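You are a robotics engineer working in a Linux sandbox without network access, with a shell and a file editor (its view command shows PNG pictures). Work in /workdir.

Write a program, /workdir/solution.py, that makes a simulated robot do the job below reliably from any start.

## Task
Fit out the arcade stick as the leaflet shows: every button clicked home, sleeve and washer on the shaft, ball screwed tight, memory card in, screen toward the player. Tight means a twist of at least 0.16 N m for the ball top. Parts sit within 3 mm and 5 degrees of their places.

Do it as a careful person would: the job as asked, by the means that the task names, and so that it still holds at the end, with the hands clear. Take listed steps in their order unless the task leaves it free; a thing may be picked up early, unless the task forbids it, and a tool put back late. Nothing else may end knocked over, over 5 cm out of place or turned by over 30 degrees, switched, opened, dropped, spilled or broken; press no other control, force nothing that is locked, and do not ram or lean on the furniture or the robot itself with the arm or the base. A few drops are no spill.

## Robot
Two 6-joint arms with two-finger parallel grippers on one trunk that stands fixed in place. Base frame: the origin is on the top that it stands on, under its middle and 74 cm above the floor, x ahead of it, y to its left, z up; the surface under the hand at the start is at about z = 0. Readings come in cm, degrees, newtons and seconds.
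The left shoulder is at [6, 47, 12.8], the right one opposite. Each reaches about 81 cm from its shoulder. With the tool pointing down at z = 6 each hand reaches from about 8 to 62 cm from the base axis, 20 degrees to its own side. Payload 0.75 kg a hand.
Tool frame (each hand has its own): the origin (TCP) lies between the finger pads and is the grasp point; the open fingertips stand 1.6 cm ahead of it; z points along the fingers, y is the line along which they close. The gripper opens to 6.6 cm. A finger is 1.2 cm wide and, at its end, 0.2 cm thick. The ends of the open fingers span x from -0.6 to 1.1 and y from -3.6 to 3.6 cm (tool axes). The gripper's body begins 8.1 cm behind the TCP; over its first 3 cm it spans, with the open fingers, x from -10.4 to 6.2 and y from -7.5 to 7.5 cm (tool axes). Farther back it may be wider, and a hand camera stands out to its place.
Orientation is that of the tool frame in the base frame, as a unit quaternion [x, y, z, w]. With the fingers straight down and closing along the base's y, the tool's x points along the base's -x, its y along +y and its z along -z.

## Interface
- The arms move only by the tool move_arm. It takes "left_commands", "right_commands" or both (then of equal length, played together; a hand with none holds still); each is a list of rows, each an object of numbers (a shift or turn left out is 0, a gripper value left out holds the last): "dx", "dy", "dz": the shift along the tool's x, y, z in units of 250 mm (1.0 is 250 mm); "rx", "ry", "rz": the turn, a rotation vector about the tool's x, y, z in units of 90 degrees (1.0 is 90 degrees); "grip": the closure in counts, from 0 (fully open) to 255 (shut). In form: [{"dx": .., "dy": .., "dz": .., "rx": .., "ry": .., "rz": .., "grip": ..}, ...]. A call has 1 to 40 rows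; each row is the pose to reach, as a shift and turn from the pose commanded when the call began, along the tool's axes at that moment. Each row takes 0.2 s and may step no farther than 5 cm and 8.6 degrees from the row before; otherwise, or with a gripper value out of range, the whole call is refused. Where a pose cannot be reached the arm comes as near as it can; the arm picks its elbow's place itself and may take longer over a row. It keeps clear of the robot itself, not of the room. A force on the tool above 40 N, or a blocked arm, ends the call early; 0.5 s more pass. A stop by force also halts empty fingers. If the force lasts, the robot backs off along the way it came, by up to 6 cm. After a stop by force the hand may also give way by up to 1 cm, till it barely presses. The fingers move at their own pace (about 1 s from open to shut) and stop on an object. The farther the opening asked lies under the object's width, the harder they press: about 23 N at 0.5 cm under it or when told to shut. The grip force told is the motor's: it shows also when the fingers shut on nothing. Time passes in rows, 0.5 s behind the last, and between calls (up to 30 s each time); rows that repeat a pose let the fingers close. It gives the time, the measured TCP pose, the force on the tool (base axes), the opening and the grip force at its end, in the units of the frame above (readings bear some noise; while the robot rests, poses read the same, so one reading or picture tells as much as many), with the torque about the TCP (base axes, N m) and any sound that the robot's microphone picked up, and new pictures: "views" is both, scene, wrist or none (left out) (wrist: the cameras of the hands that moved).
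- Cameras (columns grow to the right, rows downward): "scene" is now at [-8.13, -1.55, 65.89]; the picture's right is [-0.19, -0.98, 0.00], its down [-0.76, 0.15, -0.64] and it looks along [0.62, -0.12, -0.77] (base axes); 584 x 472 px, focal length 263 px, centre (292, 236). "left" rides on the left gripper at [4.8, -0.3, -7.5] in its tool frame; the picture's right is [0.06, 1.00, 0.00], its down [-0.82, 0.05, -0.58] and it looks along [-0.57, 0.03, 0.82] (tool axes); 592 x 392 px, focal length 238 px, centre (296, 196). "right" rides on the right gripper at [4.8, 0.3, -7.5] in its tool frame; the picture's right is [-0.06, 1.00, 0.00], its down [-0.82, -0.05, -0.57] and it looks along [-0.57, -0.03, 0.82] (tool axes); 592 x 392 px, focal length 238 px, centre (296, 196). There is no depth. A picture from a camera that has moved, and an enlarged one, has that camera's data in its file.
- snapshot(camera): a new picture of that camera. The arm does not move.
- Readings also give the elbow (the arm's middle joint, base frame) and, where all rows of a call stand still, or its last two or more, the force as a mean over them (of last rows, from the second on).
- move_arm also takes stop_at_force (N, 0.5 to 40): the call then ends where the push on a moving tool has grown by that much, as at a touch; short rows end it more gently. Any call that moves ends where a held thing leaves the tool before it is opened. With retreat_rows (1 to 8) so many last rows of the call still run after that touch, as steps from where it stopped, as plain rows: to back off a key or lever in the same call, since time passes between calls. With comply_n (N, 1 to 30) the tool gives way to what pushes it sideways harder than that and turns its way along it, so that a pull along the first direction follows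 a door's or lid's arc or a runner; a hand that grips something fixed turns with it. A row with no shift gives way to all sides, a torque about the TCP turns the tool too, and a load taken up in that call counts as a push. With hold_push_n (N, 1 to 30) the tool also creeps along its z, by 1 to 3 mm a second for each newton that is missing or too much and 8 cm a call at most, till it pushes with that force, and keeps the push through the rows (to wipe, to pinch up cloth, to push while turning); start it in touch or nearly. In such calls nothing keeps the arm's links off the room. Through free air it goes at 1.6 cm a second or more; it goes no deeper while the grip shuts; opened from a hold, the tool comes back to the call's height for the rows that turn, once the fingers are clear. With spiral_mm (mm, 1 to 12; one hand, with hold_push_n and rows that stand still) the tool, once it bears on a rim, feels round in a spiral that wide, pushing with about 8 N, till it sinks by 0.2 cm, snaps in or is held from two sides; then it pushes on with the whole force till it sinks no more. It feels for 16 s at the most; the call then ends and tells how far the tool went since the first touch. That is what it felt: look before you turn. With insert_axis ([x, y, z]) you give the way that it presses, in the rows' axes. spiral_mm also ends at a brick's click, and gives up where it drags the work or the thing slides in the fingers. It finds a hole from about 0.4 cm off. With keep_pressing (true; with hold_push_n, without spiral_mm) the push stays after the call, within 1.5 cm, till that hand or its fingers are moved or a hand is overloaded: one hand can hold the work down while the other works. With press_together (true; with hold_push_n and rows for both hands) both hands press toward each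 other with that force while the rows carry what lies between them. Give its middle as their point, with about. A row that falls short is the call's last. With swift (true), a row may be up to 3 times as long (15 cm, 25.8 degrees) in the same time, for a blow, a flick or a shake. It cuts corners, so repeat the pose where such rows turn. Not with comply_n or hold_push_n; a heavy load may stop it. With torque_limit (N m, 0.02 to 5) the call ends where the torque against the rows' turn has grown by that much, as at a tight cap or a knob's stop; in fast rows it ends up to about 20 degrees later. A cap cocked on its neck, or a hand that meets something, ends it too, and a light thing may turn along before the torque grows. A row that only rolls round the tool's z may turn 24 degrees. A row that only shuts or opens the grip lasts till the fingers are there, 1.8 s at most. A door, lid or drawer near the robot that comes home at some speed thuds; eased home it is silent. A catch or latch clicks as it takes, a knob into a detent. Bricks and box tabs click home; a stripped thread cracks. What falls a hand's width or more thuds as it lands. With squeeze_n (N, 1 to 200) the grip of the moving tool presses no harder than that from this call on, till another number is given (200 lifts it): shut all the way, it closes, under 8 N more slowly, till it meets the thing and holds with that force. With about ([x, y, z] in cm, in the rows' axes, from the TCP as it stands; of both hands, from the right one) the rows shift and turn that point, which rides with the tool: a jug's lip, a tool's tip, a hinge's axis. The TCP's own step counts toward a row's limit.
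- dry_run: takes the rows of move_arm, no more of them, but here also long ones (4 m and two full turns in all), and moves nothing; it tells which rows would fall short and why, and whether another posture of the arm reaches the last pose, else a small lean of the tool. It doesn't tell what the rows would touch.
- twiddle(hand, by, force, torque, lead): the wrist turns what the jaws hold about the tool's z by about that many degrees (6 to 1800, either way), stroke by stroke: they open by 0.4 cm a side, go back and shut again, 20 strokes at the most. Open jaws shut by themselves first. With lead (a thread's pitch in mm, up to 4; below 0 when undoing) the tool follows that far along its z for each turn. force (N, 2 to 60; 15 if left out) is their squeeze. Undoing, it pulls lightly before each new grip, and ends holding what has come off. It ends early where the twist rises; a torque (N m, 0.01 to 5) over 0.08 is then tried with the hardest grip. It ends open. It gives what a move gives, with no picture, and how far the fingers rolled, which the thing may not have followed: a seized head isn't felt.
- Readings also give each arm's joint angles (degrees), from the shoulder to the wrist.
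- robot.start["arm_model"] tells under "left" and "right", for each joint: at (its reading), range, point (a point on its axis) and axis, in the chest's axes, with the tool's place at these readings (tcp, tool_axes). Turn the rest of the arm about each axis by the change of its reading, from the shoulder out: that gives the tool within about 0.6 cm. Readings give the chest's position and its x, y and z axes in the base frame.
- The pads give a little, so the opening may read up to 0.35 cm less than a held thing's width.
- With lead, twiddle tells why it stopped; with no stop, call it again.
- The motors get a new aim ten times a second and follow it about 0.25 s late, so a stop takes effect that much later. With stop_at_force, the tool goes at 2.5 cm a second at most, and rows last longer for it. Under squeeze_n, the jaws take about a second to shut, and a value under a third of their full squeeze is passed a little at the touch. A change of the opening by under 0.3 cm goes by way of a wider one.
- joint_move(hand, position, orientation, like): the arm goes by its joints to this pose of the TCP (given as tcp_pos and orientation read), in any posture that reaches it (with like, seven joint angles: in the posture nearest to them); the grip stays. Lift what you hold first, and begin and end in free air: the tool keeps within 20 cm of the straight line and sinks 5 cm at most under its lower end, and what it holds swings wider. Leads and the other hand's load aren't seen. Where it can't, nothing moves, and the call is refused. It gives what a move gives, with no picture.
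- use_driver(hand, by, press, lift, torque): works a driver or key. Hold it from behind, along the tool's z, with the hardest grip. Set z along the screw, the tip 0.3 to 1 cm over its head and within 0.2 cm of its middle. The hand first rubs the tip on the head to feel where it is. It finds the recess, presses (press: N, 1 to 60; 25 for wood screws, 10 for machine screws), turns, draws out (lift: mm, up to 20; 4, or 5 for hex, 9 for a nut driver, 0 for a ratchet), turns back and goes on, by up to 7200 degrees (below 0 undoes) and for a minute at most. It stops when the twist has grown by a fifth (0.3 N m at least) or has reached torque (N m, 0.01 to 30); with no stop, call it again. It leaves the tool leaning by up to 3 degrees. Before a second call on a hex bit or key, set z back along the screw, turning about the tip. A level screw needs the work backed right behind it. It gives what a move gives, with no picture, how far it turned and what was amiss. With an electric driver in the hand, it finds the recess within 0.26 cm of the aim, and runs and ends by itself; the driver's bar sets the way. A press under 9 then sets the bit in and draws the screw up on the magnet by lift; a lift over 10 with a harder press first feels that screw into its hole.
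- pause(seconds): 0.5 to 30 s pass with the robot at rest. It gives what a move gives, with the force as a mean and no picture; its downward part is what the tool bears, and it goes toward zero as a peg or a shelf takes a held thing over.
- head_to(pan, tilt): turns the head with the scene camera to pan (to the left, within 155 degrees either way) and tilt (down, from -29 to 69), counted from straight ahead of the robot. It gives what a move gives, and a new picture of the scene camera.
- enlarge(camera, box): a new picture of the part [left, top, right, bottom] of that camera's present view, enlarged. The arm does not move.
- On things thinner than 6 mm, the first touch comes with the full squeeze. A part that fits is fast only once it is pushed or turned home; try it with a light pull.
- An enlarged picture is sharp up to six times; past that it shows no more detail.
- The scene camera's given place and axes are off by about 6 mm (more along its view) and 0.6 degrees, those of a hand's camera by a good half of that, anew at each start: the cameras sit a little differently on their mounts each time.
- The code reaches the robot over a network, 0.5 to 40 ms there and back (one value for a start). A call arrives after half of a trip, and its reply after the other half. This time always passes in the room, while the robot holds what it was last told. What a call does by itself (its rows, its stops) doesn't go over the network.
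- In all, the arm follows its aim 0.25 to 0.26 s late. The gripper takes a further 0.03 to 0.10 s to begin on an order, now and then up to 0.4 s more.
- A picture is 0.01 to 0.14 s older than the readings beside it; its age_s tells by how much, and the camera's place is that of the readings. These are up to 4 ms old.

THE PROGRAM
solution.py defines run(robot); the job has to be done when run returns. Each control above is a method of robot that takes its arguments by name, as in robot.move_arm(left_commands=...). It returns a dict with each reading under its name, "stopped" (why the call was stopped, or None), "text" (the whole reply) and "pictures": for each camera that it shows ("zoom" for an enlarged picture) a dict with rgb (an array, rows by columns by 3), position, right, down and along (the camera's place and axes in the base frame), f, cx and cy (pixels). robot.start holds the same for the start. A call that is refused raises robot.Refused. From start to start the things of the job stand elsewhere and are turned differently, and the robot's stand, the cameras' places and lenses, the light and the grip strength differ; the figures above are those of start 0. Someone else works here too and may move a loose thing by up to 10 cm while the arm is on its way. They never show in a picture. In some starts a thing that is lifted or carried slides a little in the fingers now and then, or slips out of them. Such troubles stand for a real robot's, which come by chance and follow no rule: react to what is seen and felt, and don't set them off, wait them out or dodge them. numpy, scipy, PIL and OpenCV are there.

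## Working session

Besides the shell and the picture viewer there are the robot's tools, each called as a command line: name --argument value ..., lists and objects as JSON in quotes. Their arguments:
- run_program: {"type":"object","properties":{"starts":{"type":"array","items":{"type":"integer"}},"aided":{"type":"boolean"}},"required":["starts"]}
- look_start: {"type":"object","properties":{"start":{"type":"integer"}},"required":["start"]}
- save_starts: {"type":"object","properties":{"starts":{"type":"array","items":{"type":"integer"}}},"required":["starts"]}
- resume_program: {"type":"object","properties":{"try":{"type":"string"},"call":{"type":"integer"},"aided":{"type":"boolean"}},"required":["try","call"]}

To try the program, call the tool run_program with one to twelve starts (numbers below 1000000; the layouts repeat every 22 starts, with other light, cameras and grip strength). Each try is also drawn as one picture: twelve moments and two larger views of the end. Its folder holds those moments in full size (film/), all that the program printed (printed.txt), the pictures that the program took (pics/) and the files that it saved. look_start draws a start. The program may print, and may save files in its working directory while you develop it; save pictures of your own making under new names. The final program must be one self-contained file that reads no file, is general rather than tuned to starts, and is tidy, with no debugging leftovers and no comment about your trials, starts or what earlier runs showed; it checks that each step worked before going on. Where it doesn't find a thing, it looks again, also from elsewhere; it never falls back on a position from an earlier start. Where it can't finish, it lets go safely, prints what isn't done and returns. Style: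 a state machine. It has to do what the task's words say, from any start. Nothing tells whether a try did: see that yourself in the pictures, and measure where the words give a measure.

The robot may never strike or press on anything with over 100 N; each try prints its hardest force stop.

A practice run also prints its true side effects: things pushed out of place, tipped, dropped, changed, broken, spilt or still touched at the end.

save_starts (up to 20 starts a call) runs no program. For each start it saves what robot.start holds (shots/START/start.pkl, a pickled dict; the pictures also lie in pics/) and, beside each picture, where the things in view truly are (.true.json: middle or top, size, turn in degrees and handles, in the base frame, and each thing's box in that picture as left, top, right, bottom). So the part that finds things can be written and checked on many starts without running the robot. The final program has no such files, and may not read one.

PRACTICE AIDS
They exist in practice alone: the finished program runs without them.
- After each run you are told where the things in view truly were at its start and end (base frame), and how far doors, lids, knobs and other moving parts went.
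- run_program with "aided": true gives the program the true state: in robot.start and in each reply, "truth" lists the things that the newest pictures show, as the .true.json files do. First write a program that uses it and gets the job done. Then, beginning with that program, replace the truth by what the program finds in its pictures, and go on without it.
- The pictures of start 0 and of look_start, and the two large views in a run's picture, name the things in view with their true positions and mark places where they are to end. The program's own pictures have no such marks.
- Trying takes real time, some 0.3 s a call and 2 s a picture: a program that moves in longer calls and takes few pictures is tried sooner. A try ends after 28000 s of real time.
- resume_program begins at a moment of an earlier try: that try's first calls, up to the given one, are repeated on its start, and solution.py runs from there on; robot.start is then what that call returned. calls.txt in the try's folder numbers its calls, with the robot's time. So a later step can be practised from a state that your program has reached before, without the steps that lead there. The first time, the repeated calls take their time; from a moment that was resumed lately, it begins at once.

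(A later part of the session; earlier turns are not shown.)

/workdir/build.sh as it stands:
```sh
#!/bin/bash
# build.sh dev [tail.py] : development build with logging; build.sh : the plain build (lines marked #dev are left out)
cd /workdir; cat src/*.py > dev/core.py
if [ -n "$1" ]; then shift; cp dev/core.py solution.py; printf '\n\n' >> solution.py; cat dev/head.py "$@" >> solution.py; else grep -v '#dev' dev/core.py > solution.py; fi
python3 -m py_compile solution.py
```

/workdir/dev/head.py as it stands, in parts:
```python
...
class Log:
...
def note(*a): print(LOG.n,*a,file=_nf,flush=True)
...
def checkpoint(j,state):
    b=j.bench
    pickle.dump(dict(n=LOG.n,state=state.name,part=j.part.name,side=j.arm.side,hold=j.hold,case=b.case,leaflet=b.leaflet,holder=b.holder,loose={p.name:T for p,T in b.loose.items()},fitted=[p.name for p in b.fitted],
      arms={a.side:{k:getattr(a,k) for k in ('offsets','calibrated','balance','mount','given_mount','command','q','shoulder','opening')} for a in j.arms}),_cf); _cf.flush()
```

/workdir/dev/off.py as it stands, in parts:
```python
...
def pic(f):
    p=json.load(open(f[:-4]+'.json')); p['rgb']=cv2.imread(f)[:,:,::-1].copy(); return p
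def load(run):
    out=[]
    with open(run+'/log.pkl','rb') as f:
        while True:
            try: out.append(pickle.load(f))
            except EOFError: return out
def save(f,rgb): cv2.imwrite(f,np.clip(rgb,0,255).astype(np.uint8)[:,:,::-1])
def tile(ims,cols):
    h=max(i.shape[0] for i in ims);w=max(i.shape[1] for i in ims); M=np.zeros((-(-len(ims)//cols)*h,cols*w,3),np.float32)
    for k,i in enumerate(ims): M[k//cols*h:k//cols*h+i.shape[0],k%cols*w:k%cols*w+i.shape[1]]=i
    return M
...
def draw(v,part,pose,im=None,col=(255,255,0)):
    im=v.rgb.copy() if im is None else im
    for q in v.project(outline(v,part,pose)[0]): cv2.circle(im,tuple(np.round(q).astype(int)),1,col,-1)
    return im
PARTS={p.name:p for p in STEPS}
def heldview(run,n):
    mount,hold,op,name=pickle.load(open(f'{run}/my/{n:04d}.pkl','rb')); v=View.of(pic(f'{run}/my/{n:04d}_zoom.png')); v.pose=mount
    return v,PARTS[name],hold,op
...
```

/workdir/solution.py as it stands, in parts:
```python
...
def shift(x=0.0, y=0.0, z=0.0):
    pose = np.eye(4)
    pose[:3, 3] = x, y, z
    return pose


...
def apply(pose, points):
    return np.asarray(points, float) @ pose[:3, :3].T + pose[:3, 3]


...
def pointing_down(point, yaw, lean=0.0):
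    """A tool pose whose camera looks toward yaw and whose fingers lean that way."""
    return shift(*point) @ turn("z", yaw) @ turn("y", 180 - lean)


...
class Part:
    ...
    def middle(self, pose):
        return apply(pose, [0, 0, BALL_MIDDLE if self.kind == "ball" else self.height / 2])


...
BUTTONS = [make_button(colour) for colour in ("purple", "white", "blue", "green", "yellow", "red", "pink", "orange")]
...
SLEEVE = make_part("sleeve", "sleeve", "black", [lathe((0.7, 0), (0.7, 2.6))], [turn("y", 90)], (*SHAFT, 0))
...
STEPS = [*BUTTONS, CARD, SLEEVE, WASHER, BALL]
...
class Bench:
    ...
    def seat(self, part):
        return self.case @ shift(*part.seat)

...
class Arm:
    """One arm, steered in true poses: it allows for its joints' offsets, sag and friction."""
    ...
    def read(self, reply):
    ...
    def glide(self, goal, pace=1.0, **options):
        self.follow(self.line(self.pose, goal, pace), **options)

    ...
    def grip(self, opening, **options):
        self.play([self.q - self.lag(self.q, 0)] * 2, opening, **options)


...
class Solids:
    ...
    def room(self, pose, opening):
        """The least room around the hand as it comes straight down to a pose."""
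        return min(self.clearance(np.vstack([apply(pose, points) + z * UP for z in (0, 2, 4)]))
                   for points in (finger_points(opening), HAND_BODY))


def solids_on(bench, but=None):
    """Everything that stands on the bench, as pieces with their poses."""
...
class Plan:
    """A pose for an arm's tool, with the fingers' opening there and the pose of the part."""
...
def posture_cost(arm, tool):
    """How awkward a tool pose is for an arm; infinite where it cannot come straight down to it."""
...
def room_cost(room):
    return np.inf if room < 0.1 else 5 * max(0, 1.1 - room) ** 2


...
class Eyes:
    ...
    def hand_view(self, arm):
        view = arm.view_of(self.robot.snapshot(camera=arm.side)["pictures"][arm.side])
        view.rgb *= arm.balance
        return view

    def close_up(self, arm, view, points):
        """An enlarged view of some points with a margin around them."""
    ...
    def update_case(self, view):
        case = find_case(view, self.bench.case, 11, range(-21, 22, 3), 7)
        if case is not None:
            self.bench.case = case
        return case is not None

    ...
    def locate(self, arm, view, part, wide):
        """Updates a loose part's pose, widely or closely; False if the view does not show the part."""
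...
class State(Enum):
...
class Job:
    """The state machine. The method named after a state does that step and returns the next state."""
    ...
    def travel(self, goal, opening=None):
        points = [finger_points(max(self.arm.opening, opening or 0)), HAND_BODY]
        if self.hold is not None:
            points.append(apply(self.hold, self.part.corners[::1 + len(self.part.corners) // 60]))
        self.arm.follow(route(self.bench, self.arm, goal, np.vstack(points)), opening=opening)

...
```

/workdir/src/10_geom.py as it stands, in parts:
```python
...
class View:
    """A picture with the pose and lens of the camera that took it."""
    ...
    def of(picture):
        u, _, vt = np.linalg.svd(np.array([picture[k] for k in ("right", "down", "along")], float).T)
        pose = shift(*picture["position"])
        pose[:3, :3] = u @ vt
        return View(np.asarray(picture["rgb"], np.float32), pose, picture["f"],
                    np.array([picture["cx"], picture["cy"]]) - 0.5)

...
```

run_program --starts '[5,3]' --aided true

```text
start 5: the program crashed; ended at 4 s after 7 calls; force stops 0; side effects: none; picture: runs/021_start5/film.png
truly, at the start (base frame, cm): arcade stick case middle [27.8, -13.4, 4.5], turned -89.0 degrees; shaft sleeve middle [8.6, -18.0, 1.3], turned -26.0 degrees; dust washer middle [23.5, 10.6, 1.9], turned -94.0 degrees; memory card middle [38.1, 9.7, 3.3], turned -110.0 degrees; large red button middle [13.1, -30.5, 1.5], turned 118.0 degrees; large yellow button middle [29.9, -32.2, 1.5], turned -99.0 degrees; large green button middle [25.8, -46.8, 1.5], turned -52.0 degrees; large blue button middle [53.7, -43.9, 1.5], turned -171.0 degrees; large white button middle [40.0, -36.1, 1.5], turned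 150.0 degrees; large purple button middle [13.5, -11.0, 1.5], turned 54.0 degrees; small orange button middle [25.0, -38.8, 1.5], turned 1.0 degrees; small pink button middle [40.8, -17.1, 1.5], turned -130.0 degrees; ball top middle [11.2, 2.7, 1.6], turned -14.0 degrees; leaflet middle [59.2, 53.0, 13.3], turned -90.0 degrees; red scrap tray middle [36.3, 34.0, 1.3], turned -90.0 degrees; new fan middle [23.3, 35.5, 2.8], turned -90.0 degrees
truly, at the end (base frame, cm): arcade stick case middle [27.8, -13.4, 4.5], turned -89.0 degrees; shaft sleeve middle [8.6, -18.0, 1.3], turned -26.0 degrees; dust washer middle [23.5, 10.6, 1.9], turned -94.0 degrees; memory card middle [38.1, 9.7, 3.3], turned -110.0 degrees; large red button middle [13.1, -30.5, 1.5], turned 118.0 degrees; large yellow button middle [29.9, -32.2, 1.5], turned -99.0 degrees; large green button middle [25.8, -46.8, 1.5], turned -52.0 degrees; large blue button middle [53.7, -43.9, 1.5], turned -171.0 degrees; large white button middle [40.0, -36.1, 1.5], turned 150.0 degrees; large purple button middle [13.5, -11.0, 1.5], turned 54.0 degrees; small orange button middle [25.0, -38.8, 1.5], turned 1.0 degrees; small pink button middle [40.8, -17.1, 1.5], turned -130.0 degrees; ball top middle [11.2, 2.7, 1.6], turned -14.0 degrees; new fan middle [23.3, 35.5, 2.8], turned -90.0 degrees; fan holder middle [23.3, 35.5, 0.9], turned -90.0 degrees; red scrap tray middle [36.3, 34.0, 1.3], turned -90.0 degrees
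Traceback (most recent call last):
  File "solution.py", line 1700, in run
    Job(robot).run()
    ~~~~~~~~~~~~~~^^
  File "solution.py", line 1317, in run
    state = getattr(self, state.name.lower())()
  File "solution.py", line 1335, in survey
    note("survey", found, {p.name[:6]: P(T)[:3].round(1).tolist() for p, T in self.bench.loose.items()})  #dev
                                       ^
NameError: name 'P' is not defined. Did you mean: 'UP'?

start 3: the program crashed; ended at 5 s after 7 calls; force stops 0; side effects: none; picture: runs/021_start3/film.png
truly, at the start (base frame, cm): arcade stick case middle [27.4, -16.9, 4.5], turned -93.0 degrees; shaft sleeve middle [31.9, 3.3, 1.3], turned -131.0 degrees; dust washer middle [15.2, 7.1, 1.9], turned -93.0 degrees; memory card middle [43.2, 16.2, 3.3], turned -34.0 degrees; large red button middle [50.7, -38.3, 1.5], turned 165.0 degrees; large yellow button middle [42.5, -22.8, 1.5], turned 5.0 degrees; large green button middle [20.3, -42.3, 1.5], turned 80.0 degrees; large blue button middle [26.5, -35.3, 1.5], turned 112.0 degrees; large white button middle [43.2, -47.9, 1.5], turned 18.0 degrees; large purple button middle [34.4, -40.8, 1.5], turned 163.0 degrees; small orange button middle [11.2, -17.5, 1.5], turned 4.0 degrees; small pink button middle [40.9, -33.1, 1.5], turned -64.0 degrees; ball top middle [42.2, 4.4, 1.6], turned 15.0 degrees; peg holder middle [15.2, 7.1, 1.2], turned -93.0 degrees; leaflet middle [57.5, -11.2, 13.3], turned -87.0 degrees; red scrap tray middle [36.3, 34.0, 1.3], turned -90.0 degrees
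truly, at the end (base frame, cm): arcade stick case middle [27.4, -16.9, 4.5], turned -93.0 degrees; shaft sleeve middle [31.9, 3.3, 1.3], turned -131.0 degrees; dust washer middle [15.2, 7.1, 1.9], turned -93.0 degrees; memory card middle [43.2, 16.2, 3.3], turned -34.0 degrees; large red button middle [50.7, -38.3, 1.5], turned 165.0 degrees; large yellow button middle [42.5, -22.8, 1.5], turned 5.0 degrees; large green button middle [20.3, -42.3, 1.5], turned 80.0 degrees; large blue button middle [26.5, -35.3, 1.5], turned 112.0 degrees; large white button middle [43.2, -47.9, 1.5], turned 18.0 degrees; large purple button middle [34.4, -40.8, 1.5], turned 163.0 degrees; small orange button middle [11.2, -17.5, 1.5], turned 4.0 degrees; small pink button middle [40.9, -33.1, 1.5], turned -64.0 degrees; ball top middle [42.2, 4.4, 1.6], turned 15.0 degrees; new fan middle [23.3, 35.5, 2.8], turned -90.0 degrees; fan holder middle [23.3, 35.5, 0.9], turned -90.0 degrees; red scrap tray middle [36.3, 34.0, 1.3], turned -90.0 degrees
Traceback (most recent call last):
  File "solution.py", line 1700, in run
    Job(robot).run()
    ~~~~~~~~~~~~~~^^
  File "solution.py", line 1317, in run
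    state = getattr(self, state.name.lower())()
  File "solution.py", line 1335, in survey
    note("survey", found, {p.name[:6]: P(T)[:3].round(1).tolist() for p, T in self.bench.loose.items()})  #dev
                                       ^
NameError: name 'P' is not defined. Did you mean: 'UP'?
```

```bash
cd /workdir && head -1 dev/x0.py >> dev/head.py && cat > dev/lint.py <<'E'
import ast, builtins, symtable, sys, re
src=open('/workdir/solution.py').read(); top=symtable.symtable(src,'s','exec')
defined={s.get_name() for s in top.get_symbols() if s.is_assigned() or s.is_imported() or s.is_namespace()}|set(dir(builtins))|{'LOG'}
def walk(t):
    for s in t.get_symbols():
        if s.is_global() and s.is_referenced() and s.get_name() not in defined: print('undefined',s.get_name(),'in',t.get_name())
    for c in t.get_children(): walk(c)
walk(top)
if len(sys.argv)>1:
    for n in ast.walk(ast.parse(src)):
        names=[n.name] if isinstance(n,(ast.FunctionDef,ast.ClassDef)) else [n.id] if isinstance(n,ast.Name) and isinstance(n.ctx,ast.Store) else []
        for k in names:
            if len(re.findall(r'\b'+k+r'\b',src,re.I))<2: print('unused',k)
    for i,l in enumerate(src.splitlines()):
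        if len(l)>120: print('long',i+1,len(l))
E
echo 'python3 dev/lint.py' >> build.sh; ./build.sh dev; wc -l src/*.py
```

```text
  165 src/10_geom.py
  122 src/20_panel.py
  393 src/30_parts.py
  204 src/40_arm.py
  231 src/50_plan.py
  137 src/60_eyes.py
  448 src/70_job.py
 1700 total
```

run_program --starts '[5]' --aided true

```text
start 5: the program ran to its end; ended at 276 s after 251 calls; force stops 0; side effects: none; picture: runs/022_start5/film.png
truly, at the start (base frame, cm): arcade stick case middle [27.8, -13.4, 4.5], turned -89.0 degrees; shaft sleeve middle [8.6, -18.0, 1.3], turned -26.0 degrees; dust washer middle [23.5, 10.6, 1.9], turned -94.0 degrees; memory card middle [38.1, 9.7, 3.3], turned -110.0 degrees; large red button middle [13.1, -30.5, 1.5], turned 118.0 degrees; large yellow button middle [29.9, -32.2, 1.5], turned -99.0 degrees; large green button middle [25.8, -46.8, 1.5], turned -52.0 degrees; large blue button middle [53.7, -43.9, 1.5], turned -171.0 degrees; large white button middle [40.0, -36.1, 1.5], turned 150.0 degrees; large purple button middle [13.5, -11.0, 1.5], turned 54.0 degrees; small orange button middle [25.0, -38.8, 1.5], turned 1.0 degrees; small pink button middle [40.8, -17.1, 1.5], turned -130.0 degrees; ball top middle [11.2, 2.7, 1.6], turned -14.0 degrees; leaflet middle [59.2, 53.0, 13.3], turned -90.0 degrees; red scrap tray middle [36.3, 34.0, 1.3], turned -90.0 degrees; new fan middle [23.3, 35.5, 2.8], turned -90.0 degrees
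truly, at the end (base frame, cm): arcade stick case middle [27.8, -13.3, 4.5], turned -89.0 degrees; shaft sleeve middle [8.6, -18.0, 1.3], turned -26.0 degrees; dust washer middle [23.5, 10.6, 1.9], turned -94.0 degrees; memory card middle [38.1, 9.7, 3.3], turned -110.0 degrees; large red button middle [13.1, -30.5, 1.5], turned 118.0 degrees; large yellow button middle [29.9, -32.2, 1.5], turned -99.0 degrees; large green button middle [25.8, -46.8, 1.5], turned -52.0 degrees; large blue button middle [53.7, -43.9, 1.5], turned -171.0 degrees; large white button middle [28.6, -18.6, 4.6], turned -174.0 degrees; large purple button middle [28.7, -22.4, 4.6], turned 16.0 degrees; small orange button middle [25.0, -38.8, 1.5], turned 1.0 degrees; small pink button middle [40.8, -17.1, 1.5], turned -130.0 degrees; ball top middle [11.2, 2.7, 1.6], turned -14.0 degrees; new fan middle [23.3, 35.5, 2.8], turned -90.0 degrees; fan holder middle [23.3, 35.5, 0.9], turned -90.0 degrees; red scrap tray middle [36.3, 34.0, 1.3], turned -90.0 degrees
white button: no progress in CHECK
Not done: white button, blue button, green button, yellow button, red button, pink button, orange button, memory card, sleeve, washer, ball top
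```

```bash
cd /workdir && cut -c1-200 runs/022_start5/notes.txt | sed -n '4,85p'
```

```text
7 == CHOOSE purple button right 2.4
7 choose 0.0 right 0.0 [ 13.72 -10.49   3.02   0.    -0.  ]
7 == CALIBRATE purple button right 2.4
13 calib right [-0.18  0.1  -0.09  1.36  0.06 -0.43  0.   -0.1  -0.01  0.   -0.26 -0.05  0.02 -0.  ] mount [ 4.59  0.01 -7.35] res [0.03 0.01 0.03]
13 == CHOOSE purple button right 21.3
13 choose 0.0 right 0.0 [ 13.72 -10.49   3.02   0.    -0.  ]
13 == GRASP purple button right 21.3
15 locate True False [ 13.29 -10.42  -0.22  -0.02  -0.02] 0.7 [([13.5, -11.0, 1.5], 54.0, 0)]
17 locate False True [ 13.29 -10.48  -0.    -0.02  -0.02] 0.78 [([13.5, -11.0, 1.5], 54.0, 0)]
20 gripped [ 0.01  0.01 -0.   -0.27 -0.11] 3.2 3.3 hold [ 0.25  0.01  3.12 -0.09 -0.25]
22 held [ 0.37 -0.03  3.14  0.76 -0.02] 0.87 3.2
22 == CARRY purple button right 36.2
22 carry 0.1 [ 29.21 -21.88   7.68   0.47   0.6 ] [ 46.85   4.02 115.28   0.87  60.77  -3.6 ]
24 held [ 0.39 -0.03  3.08 -0.14 -0.56] 0.66 3.2
24 == INSERT purple button right 39.8
27 held [ 0.39 -0.02  3.07 -0.32 -0.6 ] 0.74 3.2
27 aimed [-0.09  0.13  0.66  0.06  0.37] [0. 0. 0.]
28 lowered [ 0.01 -0.01 -0.4  -1.03 -0.86] [-0.9  2.   1. ] [([28.7, -22.4, 6.4], 15.0, 2)]
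29   down 0.0 0.07 [-0.9 -1.2 -0.3]
30 in [ 0.09  0.06 -0.66 -0.01 -0.03] [-0.9 -1.2 -0.3] [([28.8, -22.4, 6.1], 14.0, 1)]
32 == PRESS purple button right 49.0
34 over_seat [ 0.03 -0.06  0.3  -0.09  0.21] 0.92
36 press [0.1  0.09 0.37] [ 0.2  0.3 -0.1] 
37 press [0.14 0.13 0.37] [0.9 0.8 0.1] 
38 press [0.25 0.22 0.35] [1.3 0.6 1.9] 
39 press [0.26 0.25 0.26] [0.1 0.6 1.6] 
40 press [0.27 0.3  0.19] [-0.1 -0.4  5.3] 
41 press [0.27 0.25 0.07] [-0.4 -1.3  9. ] heard: snap
42 == CHECK purple button right 59.6
44 over_seat [ 0.03 -0.02  0.14 -0.16 -0.01] 0.91
44 check 0.1364318448651365 [([28.7, -22.4, 4.6], 16.0, 0)]
44 == CHOOSE white button right 60.5
44 choose 0.0 right 0.0 [ 40.59 -35.69   3.07   0.    -0.  ]
44 == GRASP white button right 60.5
46 locate True True [ 39.99 -35.8    0.19   0.01  -0.04] 0.92 [([40.0, -36.1, 1.5], 150.0, 0)]
48 locate False True [ 40.02 -35.75   0.13   0.01  -0.04] 0.88 [([40.0, -36.1, 1.5], 150.0, 0)]
53 gripped [0.11 0.07 0.15 0.03 0.05] 3.2 3.3 hold [ 0.37 -0.04  3.27  0.04 -0.08]
55 held [ 0.34 -0.03  3.5   0.2  -0.58] 0.77 3.2
55 == CARRY white button right 76.5
55 carry 0.0 [ 28.84 -17.94   7.66  -0.32   0.47] [ 51.76   8.95 108.65   0.19  62.94   3.25]
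57 held [ 0.42 -0.02  3.29  0.09 -0.23] 0.8 3.2
57 == INSERT white button right 80.3
60 held [ 0.38 -0.03  3.35  0.35 -0.69] 0.91 3.2
60 aimed [-0.09  0.11  0.53  0.69  0.12] [0. 0. 0.]
61 lowered [ 0.03 -0.01 -0.05  0.02 -0.65] [-2.  -2.7 -1.1] [([28.6, -18.6, 6.7], -177.0, 2)]
61 == INSERT white button right 84.7
64 held [ 0.39 -0.03  3.35  0.31 -0.46] 0.94 3.2
65 aimed [-0.04  0.07  0.52 -0.01 -0.11] [0. 0. 0.]
66 lowered [ 0.08  0.02 -0.11 -0.63 -0.99] [-1.3 -2.1  1.6] [([28.7, -18.6, 6.6], -177.0, 2)]
66 == INSERT white button right 89.0
69 held [ 0.41 -0.02  3.35  0.23 -0.06] 0.85 3.2
74 aimed [0.04 0.12 0.34 0.02 0.04] [0.09 0.   0.  ]
75 lowered [ 0.05  0.07  0.02 -0.22 -0.31] [-2.1 -2.9  1.4] [([28.8, -18.5, 6.8], -177.0, 2)]
75 == INSERT white button right 96.3
78 held [ 0.29 -0.03  3.34  0.3  -2.89] 0.88 3.2
80 aimed [-0.09  0.1   0.61  0.08  0.42] [0.   0.09 0.  ]
81 lowered [-0.03  0.02 -0.   -0.63 -0.25] [-0.9 -1.4  5.1] [([28.7, -18.4, 6.7], -177.0, 2)]
81 == INSERT white button right 101.7
84 held [ 0.15 -0.02  3.31  0.22 -6.38] 0.91 3.2
86 aimed [-0.19  0.03  0.65  0.12  0.36] [-0.09  0.    0.  ]
87 lowered [-0.11 -0.01  0.04 -0.45 -0.37] [ 0.1 -1.1  6. ] [([28.6, -18.4, 6.7], -177.0, 2)]
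87 == INSERT white button right 107.1
90 held [ 0.04 -0.01  3.28 -0.14 -9.41] 0.91 3.2
92 aimed [-0.1  -0.07  0.69  0.45  0.29] [-0.   -0.09  0.  ]
93 lowered [-0.05 -0.09  0.04 -0.27 -0.37] [ 0.1 -1.4  2.2] [([28.6, -18.4, 6.7], -176.0, 3)]
93 == INSERT white button right 112.4
96 held [ -0.15  -0.01   3.26  -0.14 -14.01] 0.95 3.2
98 aimed [0.   0.23 0.63 0.2  0.38] [0.11 0.11 0.  ]
99 lowered [ 0.07  0.14  0.04 -0.47 -0.43] [-0.7 -1.3  5. ] [([28.8, -18.5, 6.7], -176.0, 3)]
99 == INSERT white button right 118.2
102 held [ -0.33  -0.03   3.18   0.29 -18.56] 0.94 3.2
104 aimed [-0.29  0.2   0.71  0.23  0.36] [-0.11  0.11  0.  ]
105 lowered [-0.14  0.07  0.05 -0.67 -0.51] [-2.5 -3.7  5.1] [([28.7, -18.3, 6.7], -176.0, 3)]
105 == INSERT white button right 123.8
108 held [ -0.48  -0.02   3.1    0.09 -22.68] 0.97 3.2
109 aimed [-0.15  0.01  0.62  0.22  0.22] [-0.11 -0.11  0.  ]
110 lowered [-0.11 -0.04  0.09 -0.18 -0.35] [-2.  -3.3  1.9] [([28.6, -18.4, 6.8], -176.0, 1)]
110 == INSERT white button right 128.7
113 held [ -0.55  -0.02   3.07   0.13 -24.54] 0.98 3.2
113 aimed [-0.02 -0.02  0.57  1.23  1.47] [ 0.11 -0.11  0.  ]
114 lowered [ 0.09 -0.05 -0.43  0.43  0.37] [ 0.4  0.7 -0.7] [([28.6, -18.6, 6.2], -176.0, 0)]
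115   down 0.0 0.01 [-0.1 -0.6 -0.9]
```

```bash
cd /workdir && cut -c1-200 runs/022_start5/notes.txt | sed -n '86,112p'; cat > /tmp/a.py <<'E'
from off import *
ims=[]
for run,n in (('runs/022_start5',27),('runs/022_start5',60)):
    v,part,hold,op=heldview(run,n); k=2
    im=cv2.resize(v.rgb,None,fx=k,fy=k,interpolation=cv2.INTER_CUBIC); w=View(im,v.pose,v.focal*k,(v.centre+.5)*k-.5); ims.append((draw(w,part,hold)[:,200:-200]/255).clip(0,1)**.7*255); print(v.focal)
save('/tmp/m1.png',tile(ims,2))
E
rm -f /tmp/m?.png; ./py /tmp/a.py
```

```text
116 in [ 0.04  0.02 -0.86  0.32  0.35] [-0.1 -0.6 -0.9] [([28.6, -18.6, 5.8], -176.0, 0)]
118 == PRESS white button right 137.1
120 over_seat [ 0.07 -0.02  0.37 -0.02 -0.05] 1.0
122 press [0.01 0.02 0.3 ] [-1.8 -1.9 -0.8] 
123 press [0.01 0.03 0.31] [-0.7 -0.4  0.1] 
124 press [0.1  0.15 0.33] [0.5 0.  1.6] 
125 press [0.18 0.22 0.33] [-0.5  0.   1.8] 
126 press [0.25 0.28 0.2 ] [0.3 0.5 2.5] 
127 press [0.27 0.32 0.15] [-1.8 -0.7  9.9] 
128 press [0.23 0.28 0.09] [-3.3 -3.3 14. ] heard: snap
129 == CHECK white button right 149.6
131 over_seat [ 0.05 -0.04  0.23 -0.22 -0.04] 0.98
131 check 0.23365338887271658 [([28.6, -18.6, 4.6], -174.0, 0)]
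131 == CHECK white button right 150.5
133 over_seat [ 0.05 -0.04  0.29  0.11  0.17] 1.0
133 check 0.2903675102389234 [([28.6, -18.6, 4.6], -174.0, 0)]
133 == PRESS white button right 153.1
135 over_seat [ 0.05 -0.02  0.23  0.02 -0.  ] 1.0
137 press [0.03 0.12 0.36] [ 0.7  0.4 -0.8] 
138 press [0.03 0.09 0.37] [ 0.7  0.2 -0.1] 
139 press [0.14 0.19 0.35] [-0.4 -0.1  2.3] 
140 press [0.19 0.3  0.33] [-0.3  1.1  1.8] 
141 press [0.24 0.34 0.15] [1.1 0.9 1.6] 
142 press [0.22 0.31 0.06] [-1.9 -1.4 11.1] 
143 press [0.22 0.31 0.05] [-1.9 -3.5 18.8] 
144 press [0.21 0.31 0.06] [-3.4 -4.6 21.7] 
145 press [0.21 0.31 0.05] [-4.8 -6.5 26.4] 
679.2
689.2
```

View /tmp/m1.png

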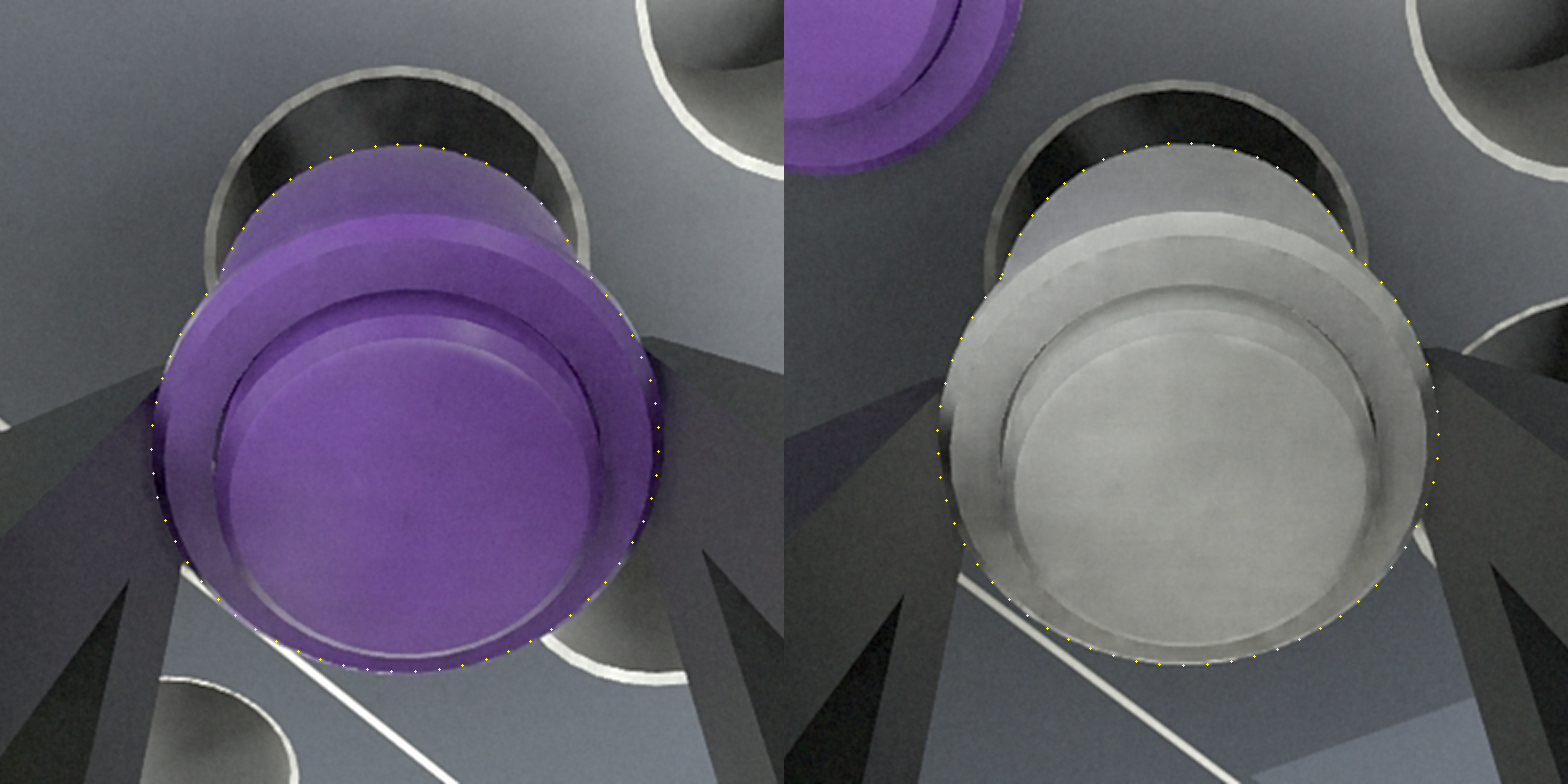

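```bash
cd /workdir && cat > resume.py <<'E'
#!/usr/bin/env python3
"""resume.py RUN CALL [tail.py]: builds a development solution.py that goes on from the last state begun at or before that call"""
import sys,pickle,base64,subprocess
run,n=sys.argv[1],int(sys.argv[2]); S=[]
with open(f'runs/{run}/states.pkl','rb') as f:
    try:
        while True: S.append(pickle.load(f))
    except EOFError: pass
s=[x for x in S if x['n']<=n][-1]; s=[x for x in S if x['n']==s['n'] and x['part']==s['part']][0]; print('call',s['n'],s['state'],s['part'])
open('/tmp/resume_tail.py','w').write(f'''
SAVED=pickle.loads(__import__('base64').b64decode({base64.b64encode(pickle.dumps(s))!r}))
def restore(robot):
    s=SAVED; N={{p.name:p for p in STEPS}}
    def init(a,robot,side): a.robot,a.side,a.sounds=robot,side,''; a.__dict__.update(s['arms'][side]); a.read(robot.start)
    Arm.__init__=init; j=Job(robot); b=j.bench
    b.case,b.leaflet,b.holder=s['case'],s['leaflet'],s['holder']; b.loose={{N[k]:T for k,T in s['loose'].items()}}; b.fitted=[N[k] for k in s['fitted']]
    j.part,j.hold,j.arm=N[s['part']],s['hold'],j.arms[s['side']=='right']; j.__dict__.update(s.get('job',{{}}))
    if s.get('plan'): j.plan=Plan(0,j.arm,*s['plan'])
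    return j
def go(j):
    j.prepare=lambda:State[SAVED['state']]; j.run()
def run(robot):
    robot=Log(robot); robot.start=robot.pause(seconds=0.5); go(restore(robot))
''')
subprocess.run(['./build.sh','dev','/tmp/resume_tail.py',*sys.argv[3:]])
E
chmod +x resume.py; sed -i "s/      arms={a.side/      plan=j.plan and (j.plan.tool,j.plan.opening,j.plan.pose),job={k:v for k,v in j.__dict__.items() if isinstance(v,(bool,int,float,np.ndarray))},\n      arms={a.side/" dev/head.py
cat > dev/t9.py <<'E'
def go(j):
    A=j.arm; b=j.bench; b.fitted.append(BUTTONS[1]); A.grip(6.6)
    def shot(part,pose,tag):
        v=j.eyes.hand_view(A); ok=j.eyes.update_case(v) if tag=='seated' else 0
        if tag=='seated': pose=b.seat(part)
        z=j.eyes.close_up(A,v,apply(pose,part.corners)); pickle.dump((z.pose,pose,part.name,tag),open(f'my/{LOG.n:04d}.pkl','wb')); note(tag,part.name,ok)
    for yaw,lean in ((50,0),(50,25),(50,45),(0,0),(110,0)):
        part=BUTTONS[0]; j.travel(pointing_down(apply(b.seat(part),[0,0,3]),yaw,lean)@shift(0,0,-5)); shot(part,None,'seated'); shot(BUTTONS[1],None,'seated')
    for part in (BUTTONS[2],BUTTONS[6]):
        for lean in (0,30,52):
            c=part.middle(b.loose[part]); T=min((pointing_down(c,y,lean)@shift(0,0,-3.5) for y in range(0,360,15)),key=lambda T:posture_cost(A,T)+room_cost(solids_on(b,part).room(T,6.6)-0.7))
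            j.travel(shift(z=5)@T); A.glide(T); j.eyes.locate(A,j.eyes.hand_view(A),part,True); shot(part,b.loose[part],'loose')
    part=SLEEVE
    for lean in (0,50):
            c=part.middle(b.loose[part]); T=min((pointing_down(c,y,lean)@shift(0,0,-3.5) for y in range(0,360,15)),key=lambda T:posture_cost(A,T)+room_cost(solids_on(b,part).room(T,6.6)-0.7))
            j.travel(shift(z=5)@T); A.glide(T); j.eyes.locate(A,j.eyes.hand_view(A),part,True); shot(part,b.loose[part],'loose')
    A.glide(shift(z=8)@A.pose)
E
./resume.py 022_start5 129 dev/t9.py; sed -n '128,132p' runs/022_start5/calls.txt | cut -c1-100; grep -h -A12 '"large red\|"small pink' shots/5/pics/*scene.true.json | tr -d ' \n' | cut -c1-600
```

```text
call 129 CHECK white button
128 147.7 s move_arm
129 149.6 s move_arm
130 150.5 s move_arm
131 150.5 s snapshot
132 153.1 s move_arm
{"time_s":0.0,"things":[{"name":"arcadestickcase","centre":[27.8,-13.4,4.5],"size":[28.0,17.6,8.9],"yaw":-89.0,"tilt":0,"foot_top_z":[0.0,8.9],"box":[222,172,333,257]},{"name":"shaftsleeve","centre":[8.6,-18.0,1.3],"size":[1.4,1.4,2.6],"yaw":-26.0,"tilt":0,"foot_top_z":[0.0,2.6],"box":[315,261,321,269]},{"name":"dustwasher","centre":[23.5,10.6,1.9],"size":[3.8,3.8,0.2],"yaw":-94.0,"tilt":0,"foot_top_z":[1.8,2.0],"box":[194,248,208,261]},{"name":"memorycard","centre":[38.1,9.7,3.3],"size":[4.7,1.6,6.6],"yaw":-110.0,"tilt":0,"foot_top_z":[0.0,6.6],"box":[179,200,203,217]},{"name":"largeredbutton
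```

resume_program --try "022_start5" --call 129 --aided true

```text
start 5: the program ran to its end; ended at 252 s after 69 calls; force stops 0; side effects: none; picture: runs/023_start5/film.png
truly, at the start (base frame, cm): arcade stick case middle [27.8, -13.4, 4.5], turned -89.0 degrees; shaft sleeve middle [8.6, -18.0, 1.3], turned -26.0 degrees; dust washer middle [23.5, 10.6, 1.9], turned -94.0 degrees; memory card middle [38.1, 9.7, 3.3], turned -110.0 degrees; large red button middle [13.1, -30.5, 1.5], turned 118.0 degrees; large yellow button middle [29.9, -32.2, 1.5], turned -99.0 degrees; large green button middle [25.8, -46.8, 1.5], turned -52.0 degrees; large blue button middle [53.7, -43.9, 1.5], turned -171.0 degrees; large white button middle [40.0, -36.1, 1.5], turned 150.0 degrees; large purple button middle [13.5, -11.0, 1.5], turned 54.0 degrees; small orange button middle [25.0, -38.8, 1.5], turned 1.0 degrees; small pink button middle [40.8, -17.1, 1.5], turned -130.0 degrees; ball top middle [11.2, 2.7, 1.6], turned -14.0 degrees; leaflet middle [59.2, 53.0, 13.3], turned -90.0 degrees; red scrap tray middle [36.3, 34.0, 1.3], turned -90.0 degrees; new fan middle [23.3, 35.5, 2.8], turned -90.0 degrees
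truly, at the end (base frame, cm): arcade stick case middle [27.8, -13.4, 4.5], turned -89.0 degrees; shaft sleeve middle [8.6, -18.0, 1.3], turned -26.0 degrees; dust washer middle [23.5, 10.6, 1.9], turned -94.0 degrees; memory card middle [38.1, 9.7, 3.3], turned -110.0 degrees; large red button middle [13.1, -30.5, 1.5], turned 118.0 degrees; large yellow button middle [29.9, -32.2, 1.5], turned -99.0 degrees; large green button middle [25.8, -46.8, 1.5], turned -52.0 degrees; large blue button middle [58.4, -36.7, 1.5], turned -154.0 degrees; large white button middle [28.6, -18.6, 4.6], turned -174.0 degrees; large purple button middle [28.7, -22.4, 4.6], turned 16.0 degrees; small orange button middle [25.0, -38.8, 1.5], turned 1.0 degrees; small pink button middle [40.8, -17.1, 1.5], turned -130.0 degrees; ball top middle [11.2, 2.7, 1.6], turned -14.0 degrees; new fan middle [23.3, 35.5, 2.8], turned -90.0 degrees; fan holder middle [23.3, 35.5, 0.9], turned -90.0 degrees; red scrap tray middle [36.3, 34.0, 1.3], turned -90.0 degrees
```

```bash
cd /workdir && python3 - <<'E'
import json
for t in json.load(open('shots/5/pics/000_scene.true.json'))['things']:
    if 'red b' in t['name'] or 'pink' in t['name']: print(t)
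E
grep -v seated runs/023_start5/notes.txt | cut -c1-150; cat > /tmp/a.py <<'E'
from off import *
ims=[]
for f in sorted(glob.glob('runs/023_start5/my/*.pkl')):
    T,pose,name,tag=pickle.load(open(f,'rb')); v=View.of(pic(f[:-4]+'_zoom.png')); v.pose=T
    ims.append((draw(v,PARTS[name],pose)[:,100:-100]/255).clip(0,1)**.8*255)
save('/tmp/m1.png',tile([ims[i] for i in (0,2,4,5,9,11,12,13,14,15,16,17)],4))
E
rm -f /tmp/m?.png; ./py /tmp/a.py
```

```text
{'name': 'large red button', 'centre': [13.1, -30.5, 1.5], 'size': [3.3, 3.3, 3.0], 'yaw': 118.0, 'tilt': 0, 'foot_top_z': [0.0, 3.0], 'box': [345, 230, 357, 243]}
{'name': 'small pink button', 'centre': [40.8, -17.1, 1.5], 'size': [2.7, 2.7, 3.0], 'yaw': -130.0, 'tilt': 0, 'foot_top_z': [0.0, 3.0], 'box': [270, 175, 278, 184]}
30 locate True False [ 54.27 -44.13   0.02  -0.     0.  ] 0.07 [([58.4, -36.7, 1.5], -154.0, 0)]
32 loose blue button 0
35 locate True False [ 52.67 -42.79  -0.25  -0.     0.  ] 0.03 [([58.4, -36.7, 1.5], -154.0, 0)]
37 loose blue button 0
40 locate True True [ 58.53 -35.75  -0.24  -0.     0.  ] 0.65 [([58.4, -36.7, 1.5], -154.0, 0)]
42 loose blue button 0
45 locate True True [ 40.74 -16.71   0.07   0.    -0.04] 0.96 [([40.8, -17.1, 1.5], -130.0, 0)]
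47 loose pink button 0
50 locate True True [ 40.6  -16.74   0.04  -0.     0.01] 0.81 [([40.8, -17.1, 1.5], -130.0, 0)]
52 loose pink button 0
56 locate True False [ 39.88 -16.69   0.02  -0.     0.01] 0.14 [([40.8, -17.1, 1.5], -130.0, 0)]
58 loose pink button 0
61 locate True True [  8.46 -17.48  -0.07  -0.01   0.02] 0.98 [([8.6, -18.0, 1.3], -26.0, 0)]
63 loose sleeve 0
66 locate True True [  8.71 -17.78   0.04   0.01  -0.  ] 0.94 [([8.6, -18.0, 1.3], -26.0, 0)]
68 loose sleeve 0
```

View /tmp/m1.png

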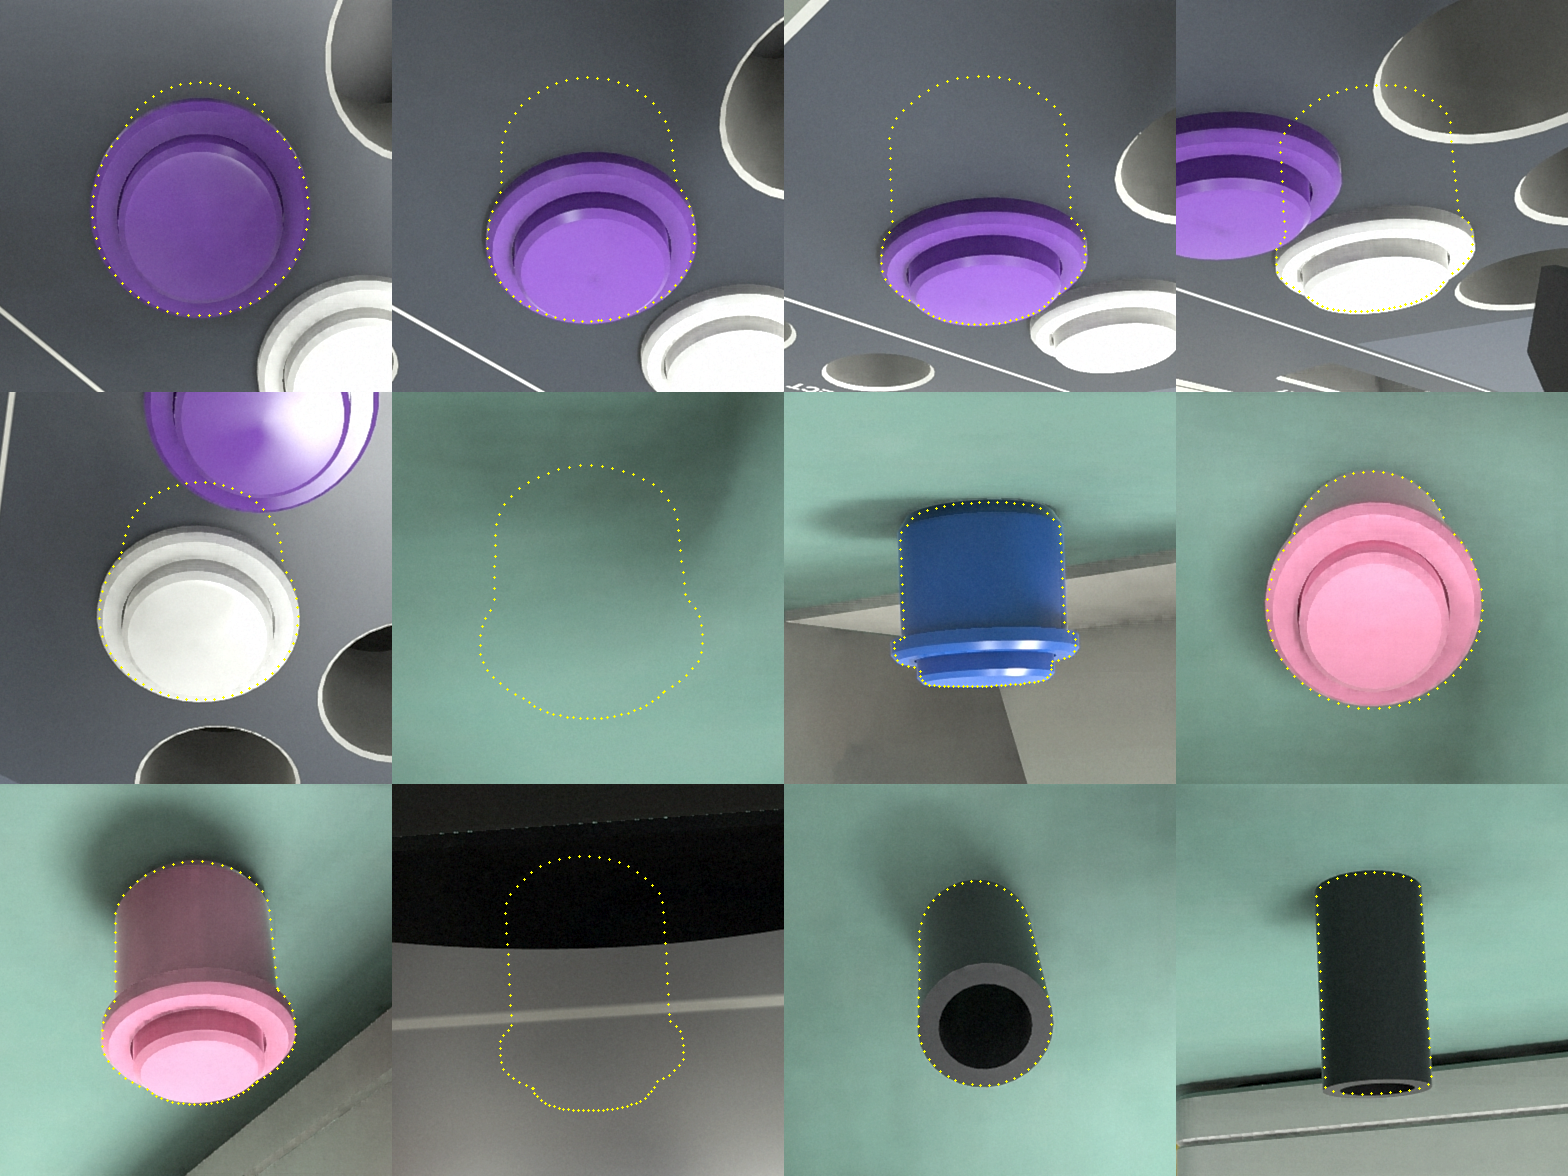

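```bash
cd /workdir && cat > /tmp/a.py <<'E'
from off import *
ims=[]
fs=sorted(glob.glob('runs/023_start5/my/*.pkl'))
for i in (12,4):
    f=fs[i]
    T,pose,name,tag=pickle.load(open(f,'rb')); v=View.of(pic(f[:-4]+'_zoom.png')); v.pose=T; k=3.4
    im=cv2.resize(v.rgb,None,fx=k,fy=k,interpolation=cv2.INTER_CUBIC); w=View((im/255).clip(0,1)**.6*255,v.pose,v.focal*k,(v.centre+.5)*k-.5)
    ims.append(draw(w,PARTS[name],pose)[330+(i==4)*100:1050+(i==4)*100,640:1420])
save('/tmp/m1.png',tile(ims,2))
E
rm -f /tmp/m?.png; ./py /tmp/a.py
```

```text
(no output)
```

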